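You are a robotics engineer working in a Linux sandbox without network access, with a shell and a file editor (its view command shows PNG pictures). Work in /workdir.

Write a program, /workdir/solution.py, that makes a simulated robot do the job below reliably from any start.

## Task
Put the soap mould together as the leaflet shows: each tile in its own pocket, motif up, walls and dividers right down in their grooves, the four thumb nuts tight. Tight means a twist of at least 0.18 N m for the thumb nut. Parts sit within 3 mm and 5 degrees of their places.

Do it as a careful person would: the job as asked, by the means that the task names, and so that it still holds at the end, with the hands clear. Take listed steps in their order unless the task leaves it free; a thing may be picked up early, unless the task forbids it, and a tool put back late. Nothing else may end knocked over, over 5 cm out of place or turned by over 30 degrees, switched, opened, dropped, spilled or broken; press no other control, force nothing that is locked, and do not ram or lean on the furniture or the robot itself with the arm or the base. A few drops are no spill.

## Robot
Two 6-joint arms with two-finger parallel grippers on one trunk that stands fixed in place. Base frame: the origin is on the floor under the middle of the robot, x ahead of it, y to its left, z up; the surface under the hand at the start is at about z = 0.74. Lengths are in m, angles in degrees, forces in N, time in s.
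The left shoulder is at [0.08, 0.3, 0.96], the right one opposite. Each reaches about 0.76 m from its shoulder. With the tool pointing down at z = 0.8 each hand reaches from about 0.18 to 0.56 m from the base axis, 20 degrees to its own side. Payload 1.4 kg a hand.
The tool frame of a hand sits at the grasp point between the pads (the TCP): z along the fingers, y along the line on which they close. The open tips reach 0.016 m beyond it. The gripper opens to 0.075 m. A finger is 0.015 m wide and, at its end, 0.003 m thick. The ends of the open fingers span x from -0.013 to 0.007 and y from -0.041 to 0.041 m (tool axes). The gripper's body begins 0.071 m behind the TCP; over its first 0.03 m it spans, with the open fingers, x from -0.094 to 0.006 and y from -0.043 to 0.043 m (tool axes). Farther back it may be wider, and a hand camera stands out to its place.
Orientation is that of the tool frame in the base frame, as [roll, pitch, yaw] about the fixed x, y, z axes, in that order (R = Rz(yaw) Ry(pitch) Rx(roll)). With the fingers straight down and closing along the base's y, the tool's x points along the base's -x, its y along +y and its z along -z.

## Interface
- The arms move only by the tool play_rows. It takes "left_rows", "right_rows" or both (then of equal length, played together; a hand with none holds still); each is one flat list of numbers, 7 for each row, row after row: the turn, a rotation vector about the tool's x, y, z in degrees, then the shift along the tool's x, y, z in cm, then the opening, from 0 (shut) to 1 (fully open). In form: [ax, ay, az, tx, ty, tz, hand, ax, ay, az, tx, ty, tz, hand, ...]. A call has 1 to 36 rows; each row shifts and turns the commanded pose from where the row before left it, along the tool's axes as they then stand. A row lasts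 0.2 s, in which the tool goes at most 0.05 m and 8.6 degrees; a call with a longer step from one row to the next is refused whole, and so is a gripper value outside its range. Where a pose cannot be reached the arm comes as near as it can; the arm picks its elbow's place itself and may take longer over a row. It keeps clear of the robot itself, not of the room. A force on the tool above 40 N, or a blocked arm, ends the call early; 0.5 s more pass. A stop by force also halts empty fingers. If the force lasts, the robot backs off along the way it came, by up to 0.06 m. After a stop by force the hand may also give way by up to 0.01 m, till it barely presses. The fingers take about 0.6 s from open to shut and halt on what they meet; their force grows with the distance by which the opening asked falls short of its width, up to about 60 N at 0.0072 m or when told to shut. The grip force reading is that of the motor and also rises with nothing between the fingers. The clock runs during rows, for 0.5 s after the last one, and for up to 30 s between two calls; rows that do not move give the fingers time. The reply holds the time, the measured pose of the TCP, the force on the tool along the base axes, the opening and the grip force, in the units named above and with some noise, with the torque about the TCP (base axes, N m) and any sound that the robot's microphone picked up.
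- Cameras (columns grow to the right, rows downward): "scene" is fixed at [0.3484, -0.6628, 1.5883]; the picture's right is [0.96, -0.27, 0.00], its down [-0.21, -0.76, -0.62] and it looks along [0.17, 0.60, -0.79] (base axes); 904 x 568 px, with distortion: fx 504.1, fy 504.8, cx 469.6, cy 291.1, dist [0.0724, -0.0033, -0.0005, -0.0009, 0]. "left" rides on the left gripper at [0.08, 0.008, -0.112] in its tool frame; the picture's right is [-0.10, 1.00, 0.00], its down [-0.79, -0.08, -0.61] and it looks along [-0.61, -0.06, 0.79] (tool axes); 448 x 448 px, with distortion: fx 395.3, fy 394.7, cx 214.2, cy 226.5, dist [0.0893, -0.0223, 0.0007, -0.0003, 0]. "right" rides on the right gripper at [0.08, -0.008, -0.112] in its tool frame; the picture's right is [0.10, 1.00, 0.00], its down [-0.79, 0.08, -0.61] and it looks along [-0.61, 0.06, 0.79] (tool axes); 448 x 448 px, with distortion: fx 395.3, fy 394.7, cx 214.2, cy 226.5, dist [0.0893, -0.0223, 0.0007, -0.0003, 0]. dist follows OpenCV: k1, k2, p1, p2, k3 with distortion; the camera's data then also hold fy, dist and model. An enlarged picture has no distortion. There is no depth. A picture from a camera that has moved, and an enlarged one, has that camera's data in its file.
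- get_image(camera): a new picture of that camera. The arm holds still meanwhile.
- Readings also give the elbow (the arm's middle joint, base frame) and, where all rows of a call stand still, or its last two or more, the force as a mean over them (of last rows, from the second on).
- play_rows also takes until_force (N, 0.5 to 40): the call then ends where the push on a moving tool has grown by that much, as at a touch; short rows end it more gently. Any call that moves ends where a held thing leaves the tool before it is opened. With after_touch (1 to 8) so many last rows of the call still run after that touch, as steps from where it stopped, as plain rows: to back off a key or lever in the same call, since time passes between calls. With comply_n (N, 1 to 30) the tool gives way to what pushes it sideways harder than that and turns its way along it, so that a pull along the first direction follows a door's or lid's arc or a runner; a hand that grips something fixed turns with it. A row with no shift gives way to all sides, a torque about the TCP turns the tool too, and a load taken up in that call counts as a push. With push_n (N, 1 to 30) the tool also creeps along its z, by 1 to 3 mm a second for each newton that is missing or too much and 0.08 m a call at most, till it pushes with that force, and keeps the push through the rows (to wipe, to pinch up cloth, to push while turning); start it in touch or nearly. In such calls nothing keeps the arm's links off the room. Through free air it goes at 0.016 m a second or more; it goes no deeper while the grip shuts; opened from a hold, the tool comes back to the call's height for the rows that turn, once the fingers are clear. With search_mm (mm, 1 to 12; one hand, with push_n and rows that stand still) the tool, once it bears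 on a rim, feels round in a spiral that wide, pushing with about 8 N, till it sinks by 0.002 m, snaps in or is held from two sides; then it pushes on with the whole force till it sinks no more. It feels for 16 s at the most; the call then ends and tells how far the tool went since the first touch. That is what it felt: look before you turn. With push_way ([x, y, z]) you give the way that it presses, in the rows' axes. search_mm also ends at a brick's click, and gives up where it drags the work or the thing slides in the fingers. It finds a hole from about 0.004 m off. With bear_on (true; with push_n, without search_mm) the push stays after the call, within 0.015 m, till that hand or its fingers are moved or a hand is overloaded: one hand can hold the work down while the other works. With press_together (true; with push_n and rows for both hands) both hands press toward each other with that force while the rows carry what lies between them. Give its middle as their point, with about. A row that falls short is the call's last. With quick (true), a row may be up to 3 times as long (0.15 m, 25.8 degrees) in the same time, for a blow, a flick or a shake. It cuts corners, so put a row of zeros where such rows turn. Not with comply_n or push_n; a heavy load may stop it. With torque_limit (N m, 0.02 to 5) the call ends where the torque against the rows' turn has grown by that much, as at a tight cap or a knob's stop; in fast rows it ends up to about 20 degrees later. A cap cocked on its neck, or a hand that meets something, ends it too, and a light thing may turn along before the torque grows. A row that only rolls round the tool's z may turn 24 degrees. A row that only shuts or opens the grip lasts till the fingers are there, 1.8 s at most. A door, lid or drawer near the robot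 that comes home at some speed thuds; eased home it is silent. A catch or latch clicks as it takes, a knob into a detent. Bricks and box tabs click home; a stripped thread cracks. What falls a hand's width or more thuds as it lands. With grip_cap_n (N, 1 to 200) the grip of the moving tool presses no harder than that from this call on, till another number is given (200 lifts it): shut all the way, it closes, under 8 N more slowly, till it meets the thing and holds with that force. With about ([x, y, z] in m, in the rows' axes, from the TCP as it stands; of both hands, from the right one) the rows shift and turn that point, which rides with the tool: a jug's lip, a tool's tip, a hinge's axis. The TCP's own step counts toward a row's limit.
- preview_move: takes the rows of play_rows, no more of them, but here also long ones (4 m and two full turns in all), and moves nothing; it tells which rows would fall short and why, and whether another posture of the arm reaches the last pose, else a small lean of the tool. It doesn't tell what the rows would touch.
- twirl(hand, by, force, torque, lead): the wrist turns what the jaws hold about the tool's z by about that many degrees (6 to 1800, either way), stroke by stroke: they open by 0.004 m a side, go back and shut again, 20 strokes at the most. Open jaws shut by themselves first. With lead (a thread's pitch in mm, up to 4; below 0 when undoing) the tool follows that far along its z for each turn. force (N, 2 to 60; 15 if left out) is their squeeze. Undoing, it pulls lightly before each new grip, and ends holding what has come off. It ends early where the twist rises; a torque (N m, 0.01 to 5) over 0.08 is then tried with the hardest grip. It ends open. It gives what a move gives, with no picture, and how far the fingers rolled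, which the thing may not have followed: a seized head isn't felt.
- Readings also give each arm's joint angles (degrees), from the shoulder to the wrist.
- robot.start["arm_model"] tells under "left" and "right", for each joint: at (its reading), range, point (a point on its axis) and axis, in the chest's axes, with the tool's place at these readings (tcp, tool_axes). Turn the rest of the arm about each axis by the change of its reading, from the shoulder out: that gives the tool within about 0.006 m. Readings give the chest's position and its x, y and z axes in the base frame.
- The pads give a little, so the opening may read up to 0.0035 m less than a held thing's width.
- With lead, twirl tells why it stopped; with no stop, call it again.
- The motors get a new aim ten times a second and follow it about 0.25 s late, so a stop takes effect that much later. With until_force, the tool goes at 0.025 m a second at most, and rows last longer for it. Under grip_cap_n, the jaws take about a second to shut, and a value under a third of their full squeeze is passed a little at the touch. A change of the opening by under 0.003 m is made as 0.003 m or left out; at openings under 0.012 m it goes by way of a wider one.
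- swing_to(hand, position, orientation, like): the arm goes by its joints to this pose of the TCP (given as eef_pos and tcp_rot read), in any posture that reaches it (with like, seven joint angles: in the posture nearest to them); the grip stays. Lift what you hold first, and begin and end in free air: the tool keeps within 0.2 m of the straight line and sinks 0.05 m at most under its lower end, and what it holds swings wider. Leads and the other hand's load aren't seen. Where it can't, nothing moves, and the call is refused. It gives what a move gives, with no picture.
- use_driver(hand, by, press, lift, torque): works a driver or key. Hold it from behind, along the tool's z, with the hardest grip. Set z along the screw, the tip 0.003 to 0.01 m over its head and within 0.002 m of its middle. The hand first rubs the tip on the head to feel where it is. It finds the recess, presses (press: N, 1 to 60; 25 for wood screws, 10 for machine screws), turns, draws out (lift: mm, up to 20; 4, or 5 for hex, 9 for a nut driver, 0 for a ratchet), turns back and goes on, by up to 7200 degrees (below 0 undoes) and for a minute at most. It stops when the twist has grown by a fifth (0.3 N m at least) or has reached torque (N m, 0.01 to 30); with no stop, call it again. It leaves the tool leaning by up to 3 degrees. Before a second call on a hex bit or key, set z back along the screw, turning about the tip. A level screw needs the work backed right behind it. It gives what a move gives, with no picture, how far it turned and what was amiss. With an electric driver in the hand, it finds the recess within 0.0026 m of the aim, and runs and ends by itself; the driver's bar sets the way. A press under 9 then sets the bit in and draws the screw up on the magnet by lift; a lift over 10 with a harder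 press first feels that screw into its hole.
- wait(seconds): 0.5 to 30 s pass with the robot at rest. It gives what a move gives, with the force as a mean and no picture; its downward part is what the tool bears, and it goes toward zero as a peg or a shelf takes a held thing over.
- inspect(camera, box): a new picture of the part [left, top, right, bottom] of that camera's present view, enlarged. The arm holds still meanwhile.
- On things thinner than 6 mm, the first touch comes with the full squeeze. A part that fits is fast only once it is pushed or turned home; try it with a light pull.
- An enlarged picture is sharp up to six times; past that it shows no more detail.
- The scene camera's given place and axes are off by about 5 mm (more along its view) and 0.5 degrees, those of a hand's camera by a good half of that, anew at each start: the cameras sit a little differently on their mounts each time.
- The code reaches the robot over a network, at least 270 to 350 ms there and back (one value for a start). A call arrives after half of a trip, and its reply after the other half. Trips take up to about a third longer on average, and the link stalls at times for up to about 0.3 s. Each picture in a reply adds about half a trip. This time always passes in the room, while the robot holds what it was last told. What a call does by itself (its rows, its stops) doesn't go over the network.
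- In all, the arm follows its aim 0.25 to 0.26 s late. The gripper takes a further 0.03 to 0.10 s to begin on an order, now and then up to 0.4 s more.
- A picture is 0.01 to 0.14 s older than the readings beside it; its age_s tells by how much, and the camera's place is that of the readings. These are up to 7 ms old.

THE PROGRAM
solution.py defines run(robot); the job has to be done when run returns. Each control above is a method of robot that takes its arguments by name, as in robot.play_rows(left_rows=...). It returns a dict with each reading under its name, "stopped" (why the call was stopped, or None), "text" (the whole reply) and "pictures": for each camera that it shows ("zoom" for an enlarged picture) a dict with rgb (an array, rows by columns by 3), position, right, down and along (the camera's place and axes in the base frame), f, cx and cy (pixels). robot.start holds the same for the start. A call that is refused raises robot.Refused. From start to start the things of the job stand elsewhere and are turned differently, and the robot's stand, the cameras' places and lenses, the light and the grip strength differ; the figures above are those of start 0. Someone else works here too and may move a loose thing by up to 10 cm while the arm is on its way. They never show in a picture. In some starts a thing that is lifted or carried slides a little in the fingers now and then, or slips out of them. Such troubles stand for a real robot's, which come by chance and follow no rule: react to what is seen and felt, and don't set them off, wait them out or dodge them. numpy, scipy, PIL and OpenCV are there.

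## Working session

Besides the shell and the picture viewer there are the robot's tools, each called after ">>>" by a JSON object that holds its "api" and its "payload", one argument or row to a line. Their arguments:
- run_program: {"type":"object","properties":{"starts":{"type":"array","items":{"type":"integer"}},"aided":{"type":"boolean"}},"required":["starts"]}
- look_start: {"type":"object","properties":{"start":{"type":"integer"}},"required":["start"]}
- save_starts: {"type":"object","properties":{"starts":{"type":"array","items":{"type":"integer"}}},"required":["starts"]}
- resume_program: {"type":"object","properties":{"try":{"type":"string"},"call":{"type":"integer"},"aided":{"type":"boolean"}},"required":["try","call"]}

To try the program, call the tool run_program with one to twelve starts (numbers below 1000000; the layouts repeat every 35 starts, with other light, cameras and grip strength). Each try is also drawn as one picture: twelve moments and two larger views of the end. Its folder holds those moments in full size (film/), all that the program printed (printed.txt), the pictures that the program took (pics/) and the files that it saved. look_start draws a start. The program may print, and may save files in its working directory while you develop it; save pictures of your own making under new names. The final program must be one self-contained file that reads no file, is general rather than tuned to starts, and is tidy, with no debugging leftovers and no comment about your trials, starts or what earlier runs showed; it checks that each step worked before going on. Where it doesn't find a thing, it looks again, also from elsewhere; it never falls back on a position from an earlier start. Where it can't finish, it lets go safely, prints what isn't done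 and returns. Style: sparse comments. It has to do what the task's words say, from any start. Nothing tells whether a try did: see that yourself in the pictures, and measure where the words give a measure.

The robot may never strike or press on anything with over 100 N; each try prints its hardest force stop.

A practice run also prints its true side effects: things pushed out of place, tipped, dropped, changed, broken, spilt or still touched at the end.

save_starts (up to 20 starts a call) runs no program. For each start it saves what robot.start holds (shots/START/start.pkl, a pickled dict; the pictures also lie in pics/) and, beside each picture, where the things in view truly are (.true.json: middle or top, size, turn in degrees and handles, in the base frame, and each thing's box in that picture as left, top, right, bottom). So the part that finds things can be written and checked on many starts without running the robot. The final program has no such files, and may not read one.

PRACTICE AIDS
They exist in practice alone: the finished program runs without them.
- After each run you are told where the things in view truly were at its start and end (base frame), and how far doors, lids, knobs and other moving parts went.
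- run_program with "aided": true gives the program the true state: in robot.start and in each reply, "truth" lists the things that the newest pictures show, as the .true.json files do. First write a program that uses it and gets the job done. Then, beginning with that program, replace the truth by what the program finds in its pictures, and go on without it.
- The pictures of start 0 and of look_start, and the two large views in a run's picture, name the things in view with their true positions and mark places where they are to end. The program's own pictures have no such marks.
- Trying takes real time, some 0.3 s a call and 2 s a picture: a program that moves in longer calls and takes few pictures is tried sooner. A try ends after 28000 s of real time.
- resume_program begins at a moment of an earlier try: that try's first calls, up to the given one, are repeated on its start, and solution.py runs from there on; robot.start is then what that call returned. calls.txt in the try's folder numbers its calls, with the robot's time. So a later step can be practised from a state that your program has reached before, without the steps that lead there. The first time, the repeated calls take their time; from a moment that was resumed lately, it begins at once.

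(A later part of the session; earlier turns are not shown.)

```bash
cd /workdir && cat src/60_job.py
```

```text
# ---------------------------------------------------------------- what is known of the table, and how the hands look at it

def bump(point, width):
    return np.exp(-0.5 * ((CELLS[:, :2] - point[:2]) ** 2).sum(1) / width ** 2)


def resting(outwards):
    return np.array([-outwards, 10, 94, 76, 90, -2 * max(outwards - 40, 0)]) * DEG


class Lookout:
    def __init__(self, robot):
        self.rig = Rig(robot)
        self.steps = leaflet()
        self.slots = sum(self.steps, [])
        self.base, self.rack = Thing('base', np.eye(4)), Thing('rack', np.eye(4))
        self.parts = [Thing(slot.kind, np.eye(4), slot.name) for slot in self.slots]
        self.things = []
        self.alarm = self.outline = self.rack_home = self.arranged = None

    def around(self, *but):
        return [t for t in self.things if t not in but]

    def riders(self, thing):
        return [t for t in self.parts if t.parent is thing]

    def loose(self):
        return [t for t in self.parts if t in self.things and t.parent in (None, self.rack)]

    def lost(self):
        return [t for t in (self.base, self.rack, *self.parts) if t not in self.things and t.parent is None]

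    def due(self):
        return next((left for step in self.steps if (left := [slot for slot in step if not slot.done])), [])

    def lose(self, thing):
        for part in [thing] + self.riders(thing) * (thing is self.rack):
            part.attach(None)
            self.things = self.around(part, *self.riders(part) * (part is self.base))
        self.alarm = thing.world[:3, 3]

    def obstacles(self, arm):
        return self.around(arm.held) + self.rig.other(arm).body()

    def swing(self, arm, T, opening=None):
        goal = arm.solve(T) if np.ndim(T) == 2 else T
        if arm.ease(goal) < -6 * DEG:
            raise Trouble(f'the {arm.name} arm cannot reach there')
        if opening is not None and not arm.held:
            arm.asked = opening
        things = self.obstacles(arm)
        way = low_road(arm, goal, things, self.outline) if arm.held and arm.held.kind == 'nut' else []
        way += route(arm, way[-1] if way else arm.q, goal, things) or [goal]
        self.rig.follow({arm: self.rig.rows_through(arm, way, 0.028 if arm.held else 0.04)})
        arm.fix = np.eye(4)
        arm.take(arm.read)

    def park(self, arm, outwards=40):
        if abs(arm.q - resting(outwards)).max() > 5 * DEG:
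            self.swing(arm, resting(outwards))

    def use(self, arm):
        self.park(self.rig.other(arm))

    def find_mount(self, arm):
        """Finds how the camera sits on the hand from the open fingers in its picture."""
        self.rig.grip({arm: WIDEST})
        fingers = Thing('fingers', np.eye(4), parent=arm.tool)
        fit = Fit([View(self.rig.picture(arm.name), arm.camera)], [fingers], {arm.camera: spread(3, 0.25)}, spacing=3)
        if fit.search(count=6000).search(count=300).refine().support()[0] < 0.55:
            fit.undo()

    def spot_base(self):
        """Finds the base in the scene camera's picture, moving the arms if they hide it."""
        rig, best = self.rig, (0, None)
        wide = View(rig.robot.start['pictures']['scene'], rig.scene)
        uv = wide.project(grid((0.3, 0.8), (-0.25, 0.25), (TABLE, TABLE), step=0.5))
        half = min(max(np.ptp(uv, axis=0) / wide.size), 1) * wide.size / 2
        middle = np.clip(uv.mean(0), half, wide.size - half)
        arm, points = rig.arms[int(rig.scene.T[1, 3] < 0)], grid((0.32, 0.68), (-0.17, 0.17), (TABLE, TABLE), step=0.04)
        seen = lambda q: in_sight(rig.scene.T[:3, 3], points, arm.limbs(q) + hand_things(arm.truly(q), WIDEST)).mean()
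        self.use(arm)
        for outwards in sorted((40, 60, 80, 15, -10, -40), key=lambda a: abs(a - 40) / 400 - seen(resting(a))):
            self.park(arm, outwards)
            picture = rig.picture('scene', np.r_[middle - half, middle + half])
            view = View(picture, Node(camera_pose(picture)), rig.left.body() + rig.right.body(), spread((3, 3, 12), 0.3))
            value = find_base([view], self.base, [], []) * len(showing(view, surface(self.base), [])) / 24
            best = max(best, (value, self.base.T), key=lambda option: option[0])
            if value > 0.75:
                break
        if best[0] < 0.4:
            raise Trouble('the base is nowhere to be seen')
        self.base.T, self.things = best[1], [self.base]

    def calibrate(self, arm):
        """Learns where the hand truly is from pictures of the base, and gives those pictures."""
        self.use(arm)
        arm.forget()
        postures = overlooks(arm, apply(self.base.world, grid((-0.04, 0.04), (-0.04, 0.04), (0.02, 0.02), step=0.02)), (0.22, 0.44))[:150]
        views = []
        for _ in range(min(16, len(postures))):
            if len(views) < 2:
                worth = 0.1 * RNG.random(len(postures)) - (arm.truly(postures) @ arm.camera.T)[:, 2, 2]
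            else:
                worth = np.linalg.slogdet(arm.camera_doubt(postures))[1] - 0.3 * abs(postures - arm.q).max(1)
            self.swing(arm, postures[worth.argmax()], WIDEST)
            postures = np.delete(postures, worth.argmax(), 0)
            view = self.rig.look(arm).frozen()
            fit = Fit([view], [self.base], {view.camera: np.linalg.cholesky(arm.camera_doubt(arm.q))})
            support, points = fit.search(count=20000 if len(views) < 3 else 4000).search(count=300).refine().support()
            if support > 0.68 and points > 60:
                arm.learn(view.camera.T, fit.error(view.camera))
                views.append(view)
            if len(views) == 6:
                break
        if len(views) < 4:
            raise Trouble(f'the {arm.name} camera does not make out the base')
        return views

    def prepare(self):
        for arm in self.rig.arms:
            self.find_mount(arm)
        self.spot_base()
        for arm in self.rig.arms:
            views = self.calibrate(arm)
        orient(views, self.base, on_table(0.3, 0.1), [], 2)
        DECK.T = shift(*np.mean([apply(arm.links[0], arm.foot) - arm.foot for arm in self.rig.arms], 0)[:2], TABLE)
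        self.search()
        self.outline, self.rack_home = border(self.things), self.rack.T if self.rack in self.things else None

    def scan(self, wanted, count):
        """Pictures from the free hands of the cells that are most wanted; lowers the want for those seen."""
        pool, rows = [], []
        for arm in [arm for arm in self.rig.arms if not arm.held]:
            weight = wanted * np.clip(0.6 + 5 * arm.side * CELLS[:, 1], 0.01, 1)
            postures = overlooks(arm, RNG.choice(CELLS, 500, p=weight / weight.sum()), (0.25, 0.5))[:400]
            pool += [(arm, q, C[:3, 3]) for q, C in zip(postures, arm.truly(postures) @ arm.camera.T)]
            rows.append(coverage(arm.truly(postures) @ arm.camera.T))
        seen, eyes, chosen, views = np.vstack(rows), np.array([eye for *_, eye in pool]), [], []
        for _ in range(count if pool else 0):
            best = (seen @ wanted).argmax()
            chosen.append(pool[best])
            wanted *= 1 - 0.7 * seen[best]
            seen[np.linalg.norm(eyes - eyes[best], axis=1) < 0.06] *= 0.5
        for arm, q, _ in sorted(chosen, key=lambda c: (c[0].side, c[1][0])):
            self.use(arm)
            self.swing(arm, q, WIDEST)
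            views.append(self.rig.look(arm).frozen())
        return views

    def review(self, views):
        """Gives up the things that these views should show and do not; tells whether there were any."""
        count = len(self.things)
        for thing in [t for t in self.things if t.parent is None]:
            others = self.around(thing, *self.riders(thing))
            clear = [v for v in views if len(showing(v, surface(thing), others)) >= 18 and gap(v.camera.world, thing.world)[0] < 0.62]
            if clear and thing in self.things:
                before = thing.T
                value = examine(clear, thing, sliding(thing, 3, 2), others, self.riders(thing))
                if value < {'base': 0.44, 'rack': 0.5, 'nut': 0.56}.get(thing.kind, 0.62):
                    thing.T = before
                    if value < 0.4 or thing.kind != 'nut' or shade(clear, surface(thing), 'nut', others) < 0.25:
                        self.lose(thing)
        return len(self.things) < count

    def identify(self, tile, views):
        """Shares out the colours that are not yet in the mould among the tiles, by what each has shown so far."""
        tile.tint = tile.tint + tint(views, tile, self.things)
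        tiles = [t for t in self.parts if t.kind == 'tile' and t.parent is not self.base]
        votes = [dict(zip(HUES, np.log(np.full(len(HUES), 30) + t.tint * (t in self.things)))) for t in tiles]
        orders = itertools.permutations(t.name for t in tiles)
        for t, name in zip(tiles, max(orders, key=lambda order: sum(vote[name] for vote, name in zip(votes, order)))):
            t.name = name

    def recognise(self, views, fallen, least):
        """Looks for the lost things in these views; gives the places of those that fewer than the least number show."""
        base, rack, doubtful = self.base, self.rack, []
        dividers = lambda: [t for t in self.lost() if 'divider' in t.kind]
        if base in self.lost() and find_base(views, base, self.riders(base), self.things) > (0.5 if self.riders(base) else 0.68):
            self.things += [base] + self.riders(base)
        if rack in self.lost():
            self.things += find_rack(views, rack, dividers(), self.things, int(fallen))
        for y in RACK_SLOTS if fallen and rack in self.things else ():
            for part in dividers():
                self.things += [part] * find_at(views, part, rack.world @ shift(y=y, z=0.006), 1.5 * SLOT_PLAY, self.things)
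        for slot in [slot for slot in self.due() if fallen and not slot.part and base in self.things]:
            for part in [t for t in self.lost() if t.name == slot.name][:1]:
                self.things += [part] * find_at(views, part, base.world @ slot.poses[0], spread((1, 1, 3), 0.7), self.things)
        wanted = [t for t in self.lost() if t not in (base, rack, *dividers() * (least > 1 and rack in self.lost()))]
        for thing in detect(views, wanted, self.things, fallen):
            if self.outline is not None and overhang(self.outline, (0, 0), np.array([planar(thing.world)[0]]), 0) > 0.13:
                continue
            if sum(len(showing(v, surface(thing), self.things)) >= 8 for v in views) < least:
                doubtful.append(thing.world[:3, 3])
            else:
                self.things.append(thing)
                thing.fallen = fallen
                if thing.kind == 'tile':
                    thing.tint = 0
                    self.identify(thing, views)
        for part in self.loose():
            if 'divider' in part.kind and part.world[2, 2] > 0.98 and rack in self.things and gap(part.world, rack.world)[0] < 0.06:
                part.attach(rack)
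        return doubtful

    def search(self):
        """Looks over the table, first round the spot where something happened, till everything is found."""
        spot, views = self.alarm, []
        wanted = np.ones(len(CELLS)) if spot is None else bump(spot, 0.08)
        for turn_, count in enumerate((12, 3, 3, 4, 4) if spot is None else (3, 3, 4, 6, 6)):
            views = (views + self.scan(wanted, count))[-20:]
            doubtful = self.recognise(views, spot is not None or turn_ > 2, 2 if turn_ < 3 else 1)
            if spot is not None and self.review(views[-count:]):
                doubtful = self.recognise(views, True, 2 if turn_ < 3 else 1)
            self.alarm = None
            if not self.lost():
                return
            near_deck = bump(np.array([0.26, 0]), 0.13) * any(t.kind == 'nut' for t in self.lost())
            wanted = wanted / wanted.max() * (1 + 4 * near_deck) + sum(bump(point, 0.05) for point in doubtful)
            wanted += 0 if spot is None else 0.5 * bump(self.lost()[0].world[:3, 3], 0.12 + 0.1 * turn_)

    def close_views(self, part, count=3):
        """Enlarged pictures of a small part from different sides."""
        points, others, pool, views = surface(part), self.around(part), [], []
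        for arm in self.rig.arms:
            postures = overlooks(arm, points, (0.22, 0.42))[:150]
            pool += [(arm, q, C[:3, 3]) for q, C in zip(postures, arm.truly(postures) @ arm.camera.T)]
        ways = np.array([eye - points.mean(0) for *_, eye in pool]).reshape(-1, 3)
        worth = [in_sight(eye, points - UP * 0.008, others).mean() for *_, eye in pool] - 2 * np.linalg.norm(ways, axis=1) - 0.7 * unit(ways)[:, 2]
        for _ in range(count if pool else 0):
            i = worth.argmax()
            arm, q, _ = pool[i]
            worth += 0.2 * np.array([a is arm for a, *_ in pool]) - 0.5 * np.exp(-4 * ((unit(ways) - unit(ways[i])) ** 2).sum(1))
            self.use(arm)
            self.swing(arm, q, WIDEST)
            whole = self.rig.look(arm)
            half = min(whole.f[0] * 0.07 / np.linalg.norm(ways[i]), 200)
            middle = np.clip(whole.project(points.mean(0)), half, whole.size - half)
            views.append(self.rig.look(arm, np.r_[middle - half, middle + half]).frozen())
        return views

    def scrutinise(self, part):
        """Finds out which way up a nut has fallen."""
        part.fallen = False
        if part.kind == 'nut' and tumble(self.close_views(part), part, self.around(part), True) < 0.42:
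            self.lose(part)
            raise Trouble('the nut is not where it seemed to be')

    def sight(self, arm, thing, reach=5):
        """Fits a thing and its neighbours to a new picture from this hand."""
        F, size = stance(thing)
        near = [t for t in self.things if t.parent is None]
        near = [t for t, room in zip(near, gaps(size, np.array([planar(F)[0]]), planar(F)[1], near)) if room < 0.07]
        main = thing.chain()[-1]
        priors = {t: sliding(t, reach, 0.6 * reach) if t is main else sliding(t, 3, 1.5) for t in near}
        priors.update({t: SLOT_PLAY for t in self.riders(self.rack) if self.rack in near})
        priors[arm.tool] = spread(1.5, 0.3)
        view = self.rig.look(arm)
        fit = Fit([view], near + [r for t in near for r in self.riders(t)], priors, self.things)
        fit.search([main, arm.tool], [main] + self.riders(main))
        for t in priors:
            if t not in (main, arm.tool):
                fit.search([t], [t] + self.riders(t), 500)
        fit.refine()
        if reach > 2 and thing is main and shift_along([view], thing, self.things):
            return self.sight(arm, thing, 2)
        support, points = fit.support(thing, *self.riders(thing) * (thing is self.base))
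        gone = [t for t in near if fit.support(t, *self.riders(t))[0] < 0.25 and len(showing(view, surface(t), self.around(t))) > 15
                and shade([view], surface(t), t.kind, self.around(t)) < 0.15]
        glaring = 'divider' in thing.kind and shade([view], surface(thing), thing.kind, self.around(thing)) > 0.35
        gone += [thing] * int(support < (0.3 if glaring else 0.45 if thing.kind == 'nut' else 0.55) or points < 12)
        if gone:
            fit.undo()
            for t in gone:
                self.lose(t)
            raise Trouble(f'the {gone[-1].name} is not where it was')
        arm.keep_fix()
        if thing.kind == 'tile':
            self.identify(thing, [view])

    def observe(self, arm, goal, part):
        """Brings this hand's camera to where it sees the ends of the part go into their places."""
        length, _, height = part.shape.size
        entry = ENTRY[part.kind]
        points = apply(goal, grid((-length / 2, length / 2), (0, 0), (max(entry, height) + 0.002, entry + height), step=length / 6))
        postures, ways = viewpoints(arm, points.mean(0), (max(0.2, 0.06 + 0.85 * length), 0.55), (15, 62), 7000)
        cameras = arm.truly(postures) @ arm.camera.T
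        facing = abs(ways @ goal[:3, 1]) if part.kind != 'nut' else np.hypot(*ways.T[:2])
        worth = facing - 0.8 * np.linalg.norm(cameras[:, :3, 3] - points.mean(0), axis=1) - 0.05 * abs(postures - arm.q).max(1)
        worth[arm.truly(postures)[:, 0, 3] > 0.62] = -np.inf
        things, cloud, best = self.obstacles(arm), hand_points(WIDEST), (-np.inf, None)
        hand = self.rig.other(arm).body()
        things += [Thing(t.kind, raised(t.world, rise)) for rise in (0.03, -entry - 0.012) for t in hand]
        for i in np.argsort(-worth[:900]):
            if worth[i] <= best[0]:
                break
            X = apply(inverse(cameras[i]), points)
            uv = X[:, :2] / X[:, 2:]
            seen = (abs(uv[:, 0]) < 0.5) & (uv[:, 1] > -0.54) & (uv[:, 1] < 0.1) & in_sight(cameras[i, :3, 3], points, hand)
            value = worth[i] + 2 * (seen.mean() - 1)
            if value > best[0] and clearance(arm.truly(postures[i]), cloud, things, 0.03) >= 0.025:
                if all(apart(arm.limbs(q)[1:], things[-len(hand):] + hand) > 0.03 for q in np.linspace(postures[i], arm.q, 4)[:3]):
                    best = value, postures[i]
        if best[1] is not None:
            self.swing(arm, best[1], WIDEST)
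        return best[1] is not None

    def watch(self, arms, part, doubt, mould=True):
        """Fits a part in the hand or just let go, and the mould under it, to new pictures from these hands."""
        views = [self.rig.look(arm) for arm in arms]
        mould = [self.base] + [t for t in self.riders(self.base) if t is not part] if mould else []
        held, size = part.parent is arms[0].tool, part.shape.size
        tilts = np.minimum(0.004 / np.maximum(size[1::-1], 0.02) / DEG, 5) * (1 if size[2] < size[1] else (0.05, 1.5))
        for k in (doubt, 3, 2):
            before = part.T
            if k == 2 and not shift_along(views, part, self.things):
                break
            priors = {t: on_table(0.35 * doubt, 0.1 * doubt) for t in mould if t.kind != 'tile'}
            priors.update({arm.tool: spread(1.5 * doubt, 0.3 * doubt) for arm in arms if mould or arm is not arms[0]})
            priors.update({self.base: on_table(3 * k, 1.2 * k)} if mould else {})
            priors[part] = pinched(part, k * k + k) if held else spread((1, 1, 3), (*tilts, 0.5))
            fit = Fit(views, [part] + mould, priors, self.things, spacing=4)
            if mould:
                fit.search([self.base] + [arm.tool for arm in arms], mould, 4000)
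            fit.search([part] + [arm.tool for arm in arms[1:] if not mould], [part], 3000).refine()
            shares = (fit.support(part), 0.33 if part.kind == 'nut' else 0.48), (fit.support(*mould), 0.45 * bool(mould))
            part_seen, mould_seen = (support >= least or points < 15 for (support, points), least in shares)
            if part_seen and mould_seen:
                for arm in arms:
                    arm.keep_fix()
                if held and part.kind == 'tile':
                    self.identify(part, views)
                return
            fit.undo()
            part.T = before
        missing = part if mould_seen else self.base
        if missing is self.base or not held:
            self.lose(missing)
        raise Trouble(f'the {missing.name} is not where it should be')


def pinched(part, k):
    """A prior for a part that may have slid and turned between the pads."""
    return np.kron(np.eye(2), part.T[:3, :3].T) * spread((2 * k, 0.3, 1.3 * k), (0.2, 2 * k, 0.2))
```

```bash
cd /workdir && cat src/30_arm.py && cat dev/q37.py
```

```text
# ---------------------------------------------------------------- the arms

LIMITS = np.array([(-148, 173), (-88, 118), (2, 175), (-88, 88), (2, 178), (-118, 118)]) * DEG
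STRAIGHTEST, ELBOW_PLAY = 26 * DEG, 8.5 * DEG
SLACK = np.array([0.7, 0.6, 0.8, 1.2, 1.6, 1.5]) * DEG
WIDEST = 0.075


class Trouble(Exception):
    """A step did not work."""


def camera_pose(picture):
    return pose(np.c_[picture['right'], picture['down'], picture['along']], picture['position'])


def hand_things(T, opening):
    return [Thing('hand', T)] + [Thing('finger', T @ np.diag([1, side, 1, 1]) @ shift(y=opening / 2)) for side in (1, -1)]


class Arm:
    """The readings' kinematics, and a calibrated copy of them that tells where the tool truly is."""

    def __init__(self, name):
        self.name, self.side = name, 1 if name == 'left' else -1
        s = self.side
        self.foot = np.array([0.06, 0.3 * s, 0.96])
        self.pivots = self.foot + [(0, 0, 0), (0.02, 0, 0), (0.02, 0, 0.264), (-0.04, 0, 0.509), (-0.04, 0, 0.583),
                                   (-0.04, 0, 0.583), (0.004, -0.1663 * s, 0.583)]
        self.axes = np.array([(0, 0, -s), (0, 1, 0), (0, 1, 0), (0, 1, 0), (-s, 0, 0), (0, 1, 0)], float)
        self.home = pose(np.array([(1, 0, 0), (0, 0, -s), (0, s, 0)]), self.pivots[6])
        self.screws = np.zeros((6, 4, 4))
        for screw, axis, pivot in zip(self.screws, self.axes, self.pivots):
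            screw[:3, :3], screw[:3, 3] = np.cross(np.eye(3), axis), np.cross(pivot, axis)
        along = unit(np.array([-0.6092, -0.0596 * s, 0.7908]))
        right = unit(np.cross(along, UP))
        self.tool = Node(np.eye(4))
        self.camera = Node(pose(np.c_[right, np.cross(along, right), along], (0.08, 0.0078 * s, -0.112)), self.tool)
        self.q = self.read = self.aim = self.aimed = self.opening = self.held = self.way = self.width = None
        self.asked, self.tries = WIDEST, 0
        self.forget()

    def forget(self):
        self.sightings, self.flaws, self.doubt, self.fix = [], np.zeros(48), np.eye(48), np.eye(4)
        self.links = self.flawed_links(self.flaws)

    def flawed_links(self, flaws):
        """Each link is a little out of shape, and each joint reads off."""
        twists = flaws[:42].reshape(7, 6) * np.vstack([spread(10, 0.4), [spread(0.8, 0.15)] * 5, spread(1.5, 0.3)])
        twists[:6, 3:] += self.axes * (flaws[42:] * (0.7, 0.7, 1, 3, 2, 2) * DEG)[:, None]
        twists[:2, 4] += np.array([-0.7, 0.8]) * DEG
        return [shift(*p) @ from_twist(x) @ shift(*-p) for p, x in zip(self.pivots, twists)]

    def forward(self, q, links=None):
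        q = np.asarray(q)[..., None, None]
        T = np.eye(4)
        for i, screw in enumerate(self.screws):
            if links:
                T = T @ links[i]
            T = T @ (np.eye(4) + np.sin(q[..., i, :, :]) * screw + (1 - np.cos(q[..., i, :, :])) * screw @ screw)
        return (T @ links[6] if links else T) @ self.home

    def limbs(self, q):
        T, parts = np.eye(4), []
        for kind, screw, angle in zip((None, 'upper arm', 'forearm', 'wrist'), self.screws, self.true_posture(q, self.links)):
            T = T @ (np.eye(4) + np.sin(angle) * screw + (1 - np.cos(angle)) * screw @ screw)
            parts += [Thing(kind, T @ shift(*self.foot))] if kind else []
        return parts

    def body(self):
        return self.limbs(self.q) + hand_things(self.tool.T, self.opening)

    def backward(self, T):
        x, z = T[..., :3, 0], T[..., :3, 2]
        wrist = T[..., :3, 3] - 0.1663 * z - 0.044 * x - self.foot
        out = unit(wrist * (1, 1, 0))
        dot = lambda a, b: (a * b).sum(-1)
        pitch = np.arctan2(dot(z, out), z[..., 2]) % (2 * np.pi)
        level = out * np.cos(pitch)[..., None] - UP * np.sin(pitch)[..., None]
        r, h = dot(wrist, out) - 0.02 - 0.074 * np.sin(pitch), wrist[..., 2] - 0.074 * np.cos(pitch)
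        upper, fore = 0.264, np.hypot(0.06, 0.245)
        bend = np.arccos(np.clip((r * r + h * h - upper ** 2 - fore ** 2) / (2 * upper * fore), -1, 1))
        q2 = np.arctan2(r, h) - np.arctan2(fore * np.sin(bend), upper + fore * np.cos(bend))
        q3 = bend + np.arctan2(0.06, 0.245)
        return np.stack([-self.side * np.arctan2(out[..., 1], out[..., 0]), q2, q3, pitch - q2 - q3,
                         np.arccos(np.clip(-self.side * dot(z, np.cross(UP, out)), -1, 1)),
                         -self.side * np.arctan2(dot(np.cross(level, x), z), dot(level, x))], -1)

    def true_posture(self, q, links):
        """The wrist sags, and the elbow is never farther from its reading than its play."""
        sagged, pitch = np.array(q), np.sum(q[..., 1:4], -1)
        sagged[..., 3] += 0.8 * DEG * np.sin(pitch)
        sagged[..., 4] -= 0.5 * DEG * np.cos(pitch) * np.cos(q[..., 4])
        true = self.backward(self.forward(sagged, links))
        excess = np.clip(true[..., 2], q[..., 2] - ELBOW_PLAY, q[..., 2] + ELBOW_PLAY) - true[..., 2]
        return true + excess[..., None] * (0, -0.49, 1, -0.51, 0, 0)

    def truly(self, q):
        return self.fix @ self.forward(self.true_posture(q, self.links))

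    def solve(self, T):
        """The joint readings at which the tool truly has this pose (or these poses)."""
        q = true = self.backward(inverse(self.fix) @ np.asarray(T))
        for _ in range(5):
            q = q + wrap(true - self.true_posture(q, self.links))
        q[..., 2] = np.where(true[..., 2] < STRAIGHTEST - ELBOW_PLAY, 0, q[..., 2])
        return q

    def ease(self, q):
        """How far the posture is from the nearest joint limit and from the stretched arm."""
        return np.minimum(np.minimum(q - LIMITS[:, 0], LIMITS[:, 1] - q).min(-1) - 2 * DEG, q[..., 2] - STRAIGHTEST)

    def first_reached(self, poses):
        return poses[np.minimum(self.ease(self.solve(poses)), -3 * DEG).argmax()]

    def pivoted(self):
        """How far the part in the hand has turned between the pads."""
        return gap(self.held.T @ self.way.grasp, np.eye(4))[1]

    def take(self, read):
        self.read = read
        self.tool.T = self.truly(self.q) @ inverse(self.forward(self.q)) @ read

    def keep_fix(self):
        """Keeps what a fit has made of the tool's pose as a correction for the moves nearby."""
        fitted = self.tool.T
        self.fix = np.eye(4)
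        self.take(self.read)
        self.fix, self.tool.T = fitted @ inverse(self.tool.T), fitted

    def linearise(self, q):
        """The camera's pose, and how it changes with the flaws."""
        C = self.forward(self.true_posture(q, self.links)) @ self.camera.T
        back = inverse(C)
        D = np.array([back @ self.forward(self.true_posture(q, self.flawed_links(self.flaws + step))) @ self.camera.T
                      for step in 1e-3 * np.eye(48)])
        return C, np.moveaxis(np.concatenate([D[..., :3, 3], D[..., (2, 0, 1), (1, 2, 0)]], -1), 0, -1) / 1e-3

    def camera_doubt(self, q):
        J = self.linearise(q)[1]
        return J @ self.doubt @ np.swapaxes(J, -1, -2) + np.diag(spread(0.8, 0.15) ** 2)

    def learn(self, camera, covariance):
        """Takes the camera's fitted pose as a sighting, and fits the flaws to all sightings."""
        seen = camera @ inverse(self.read @ self.camera.T) @ self.forward(self.q) @ self.camera.T
        self.sightings.append((self.q, seen, inverse(np.linalg.cholesky(covariance + np.diag(spread(0.6, 0.12) ** 2)))))
        qs, seen, whiten = map(np.array, zip(*self.sightings))
        for _ in range(2):
            C, J = self.linearise(qs)
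            r = np.einsum('nij,nj->ni', whiten, [to_twist(D) for D in inverse(C) @ seen])
            w = 1 / np.sqrt(1 + (r * r).mean(1) / 9) if _ else np.ones(len(r))
            J, r = (w[:, None, None] * whiten @ J).reshape(-1, 48), (w[:, None] * r).ravel()
            self.doubt = inverse(J.T @ J + np.eye(48))
            self.flaws = self.flaws + self.doubt @ (J.T @ r - self.flaws)
            self.links = self.flawed_links(self.flaws)
        self.take(self.read)


class Rig:
    """Talks to the robot."""

    def __init__(self, robot):
        self.robot = robot
        self.left, self.right = self.arms = Arm('left'), Arm('right')
        self.scene = Node(camera_pose(robot.start['pictures']['scene']))
        self.update(robot.start)
        for arm in self.arms:
            arm.aimed = arm.read

    def other(self, arm):
        return self.arms[arm is self.left]

    def update(self, reply):
        self.reply = reply
        for arm in self.arms:
            roll, pitch, yaw = np.array(reply[arm.name + '_tcp_rot']) * DEG
            arm.q = np.delete(reply[arm.name + '_joint angles'], 2) * DEG
            arm.take(pose(turn((0, 0, yaw)) @ turn((0, pitch, 0)) @ turn((roll, 0, 0)), reply[arm.name + '_eef_pos']))
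            arm.opening = reply[arm.name + '_opening']
            arm.aim = arm.read
        return reply

    def play(self, paths, onward=False, **options):
        """Plays paths of poses, given as the readings would have them, and tells why they were stopped, if so.

        A path makes up for the error that the last one left, unless it goes onward from where that one aimed."""
        for arm in paths if onward else ():
            arm.aim = arm.aimed
        paths = {arm: line(arm.aim, path[0], 0.04, 8 * DEG) + list(path[1:]) for arm, path in paths.items()}
        count = max(map(len, paths.values()))
        for first in range(0, count, 36):
            rows, aims = {}, {}
            for arm, path in paths.items():
                poses = [arm.aim] + [path[min(i, len(path) - 1)] for i in range(first, min(first + 36, count))]
                steps = np.array([to_twist(inverse(a) @ b) for a, b in zip(poses, poses[1:])])
                table = np.c_[steps[:, 3:] / DEG, steps[:, :3] * 100, np.full(len(steps), arm.asked / WIDEST)]
                rows[arm.name + '_rows'], aims[arm] = np.round(table, 5).ravel().tolist(), poses[-1]
            stopped = self.update(self.robot.play_rows(**rows, **options))['stopped']
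            if 'meet the other arm' in self.reply['text']:
                raise Trouble("the arms are in each other's way")
            for arm, aim in aims.items():
                arm.aimed = arm.read if stopped else aim
            for arm in self.arms:
                if arm.held and arm.opening < 0.6 * arm.width:
                    raise Trouble(f'the {arm.held.name} slipped out of the fingers')
            if stopped:
                return stopped
            for arm in aims if first + 36 < count else ():
                arm.aim = arm.aimed

    def rows_through(self, arm, postures, step):
        """Poses for a way through these postures, straight in the joints' space."""
        path, last = [], arm.q
        for q in postures:
            fine = arm.forward(np.linspace(last, q, 9))
            lengths = [max(np.array(gap(a, b)) / (step, step * 7.5 * DEG / 0.04)) for a, b in zip(fine, fine[1:])]
            path += list(arm.forward(np.linspace(last, q, int(8 * max(lengths)) + 2)[1:]))
            last = q
        return path

    def rows_along(self, arm, poses, step):
        """Poses for a way that is truly straight between these poses."""
        path = [arm.tool.T]
        for T in poses:
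            path += line(path[-1], T, step)
        return self.reachable(arm, path[1:])

    def reachable(self, arm, poses):
        """True poses as the readings would have them."""
        postures = arm.solve(poses)
        if arm.ease(postures).min() < -6 * DEG:
            raise Trouble(f'the {arm.name} arm cannot reach there')
        return list(arm.forward(postures))

    def follow(self, paths, **options):
        stopped = self.play(paths, **options)
        if stopped:
            raise Trouble(stopped)

    def move(self, arm, *poses, step=0.02, **options):
        self.follow({arm: self.rows_along(arm, poses, step)}, **options)

    def settle(self, arm, T, within=0.7 * MM, lever=0.05, tries=3):
        """Corrects the tool's pose till it is that near, for points as far from it as the lever."""
        for _ in range(tries):
            offset, angle = gap(arm.tool.T, T)
            if np.hypot(offset, angle * lever) < within:
                break
            self.move(arm, T)

    def way_in(self, arm, T):
        """Poses that lead up and come down to this one from the same side in every joint, so that friction and play act alike."""
        q, above = arm.solve([T, raised(T, 0.01)])
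        way = (above - q) * (0, 1, 1, 1, 0, 0)
        way = np.where(way < 0, -1, 1) * np.clip(abs(way), SLACK, 4 * DEG)
        clear = [raised(arm.aim, T[2, 3] - arm.tool.T[2, 3] + 0.004)] * int(arm.tool.T[2, 3] < T[2, 3])
        return clear + line(clear[0] if clear else arm.aim, arm.forward(q + way), 0.02) + list(arm.forward(q + np.outer((1, 0.5, 0), way)))

    def trim(self, arm, share, touching):
        """Lets the next move make up for only a share of the last one's error and, after a touch, hardly press any harder."""
        arm.aim = between(arm.aimed, arm.read, share)
        arm.aim[2, 3] = min(arm.read[2, 3], arm.aimed[2, 3] + (0.001 if touching else np.inf))

    def grip(self, widths, **options):
        for arm, width in widths.items():
            arm.asked = float(np.clip(width, 0, WIDEST))
        self.play({arm: [arm.aimed] * (3 if arm.asked == 0 else 1) for arm in widths}, onward=True, **options)

    def picture(self, camera, box=None):
        if box is None:
            return self.robot.get_image(camera=camera)['pictures'][camera]
        return self.robot.inspect(camera=camera, box=[int(round(b)) for b in box])['pictures']['zoom']

    def look(self, arm, box=None):
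        return View(self.picture(arm.name, box), arm.camera, self.other(arm).body()).mask_gripper(arm.opening)


import sys,glob,re,time
src=''.join(open(f).read() for f in sorted(glob.glob('/workdir/src/*.py')))+open('/workdir/dev/debug.py').read()
exec(src)
TR={210:(.473,.010,-91),211:(.468,-.07,-98),212:(.523,.044,-90),213:(.63,-.091,-146),214:(.473,-.028,54),215:(.534,-.057,168),216:(.47,-.17,8),217:(.427,-.029,86),218:(.46,-.046,86),219:(.482,-.015,172),
220:(.449,-.017,-97),221:(.481,-.047,-87),222:(.567,-.09,-24),223:(.585,.02,-9),224:(.458,.078,-89),225:(.5,-.027,-177),226:(.483,-.148,-180),227:(.57,-.025,93),228:(.541,.032,-88),229:(.688,-.014,94)}
if __name__=='__main__':
  for s,(x,y,a) in TR.items():
    d=glob.glob(f'/workdir/runs/05[56]_start{s}')[0]
    job=restore(min(glob.glob(d+'/ck/*.pkl'),key=lambda f:int(os.path.basename(f)[:-4])),None)
    B=job.base.T; p=B[:3,3]
    print(s,'err',(B[:2,3]-(x,y))*1e3,'%.1f'%(wrap(yaw_of(B)-a*DEG)/DEG),*[(arm.name,(apply(arm.links[0],p)-p)*1e3,(rotvec(arm.links[0][:3,:3])/DEG).round(1),'chi %.0f'%(arm.flaws@arm.flaws)) for arm in job.rig.arms])
```

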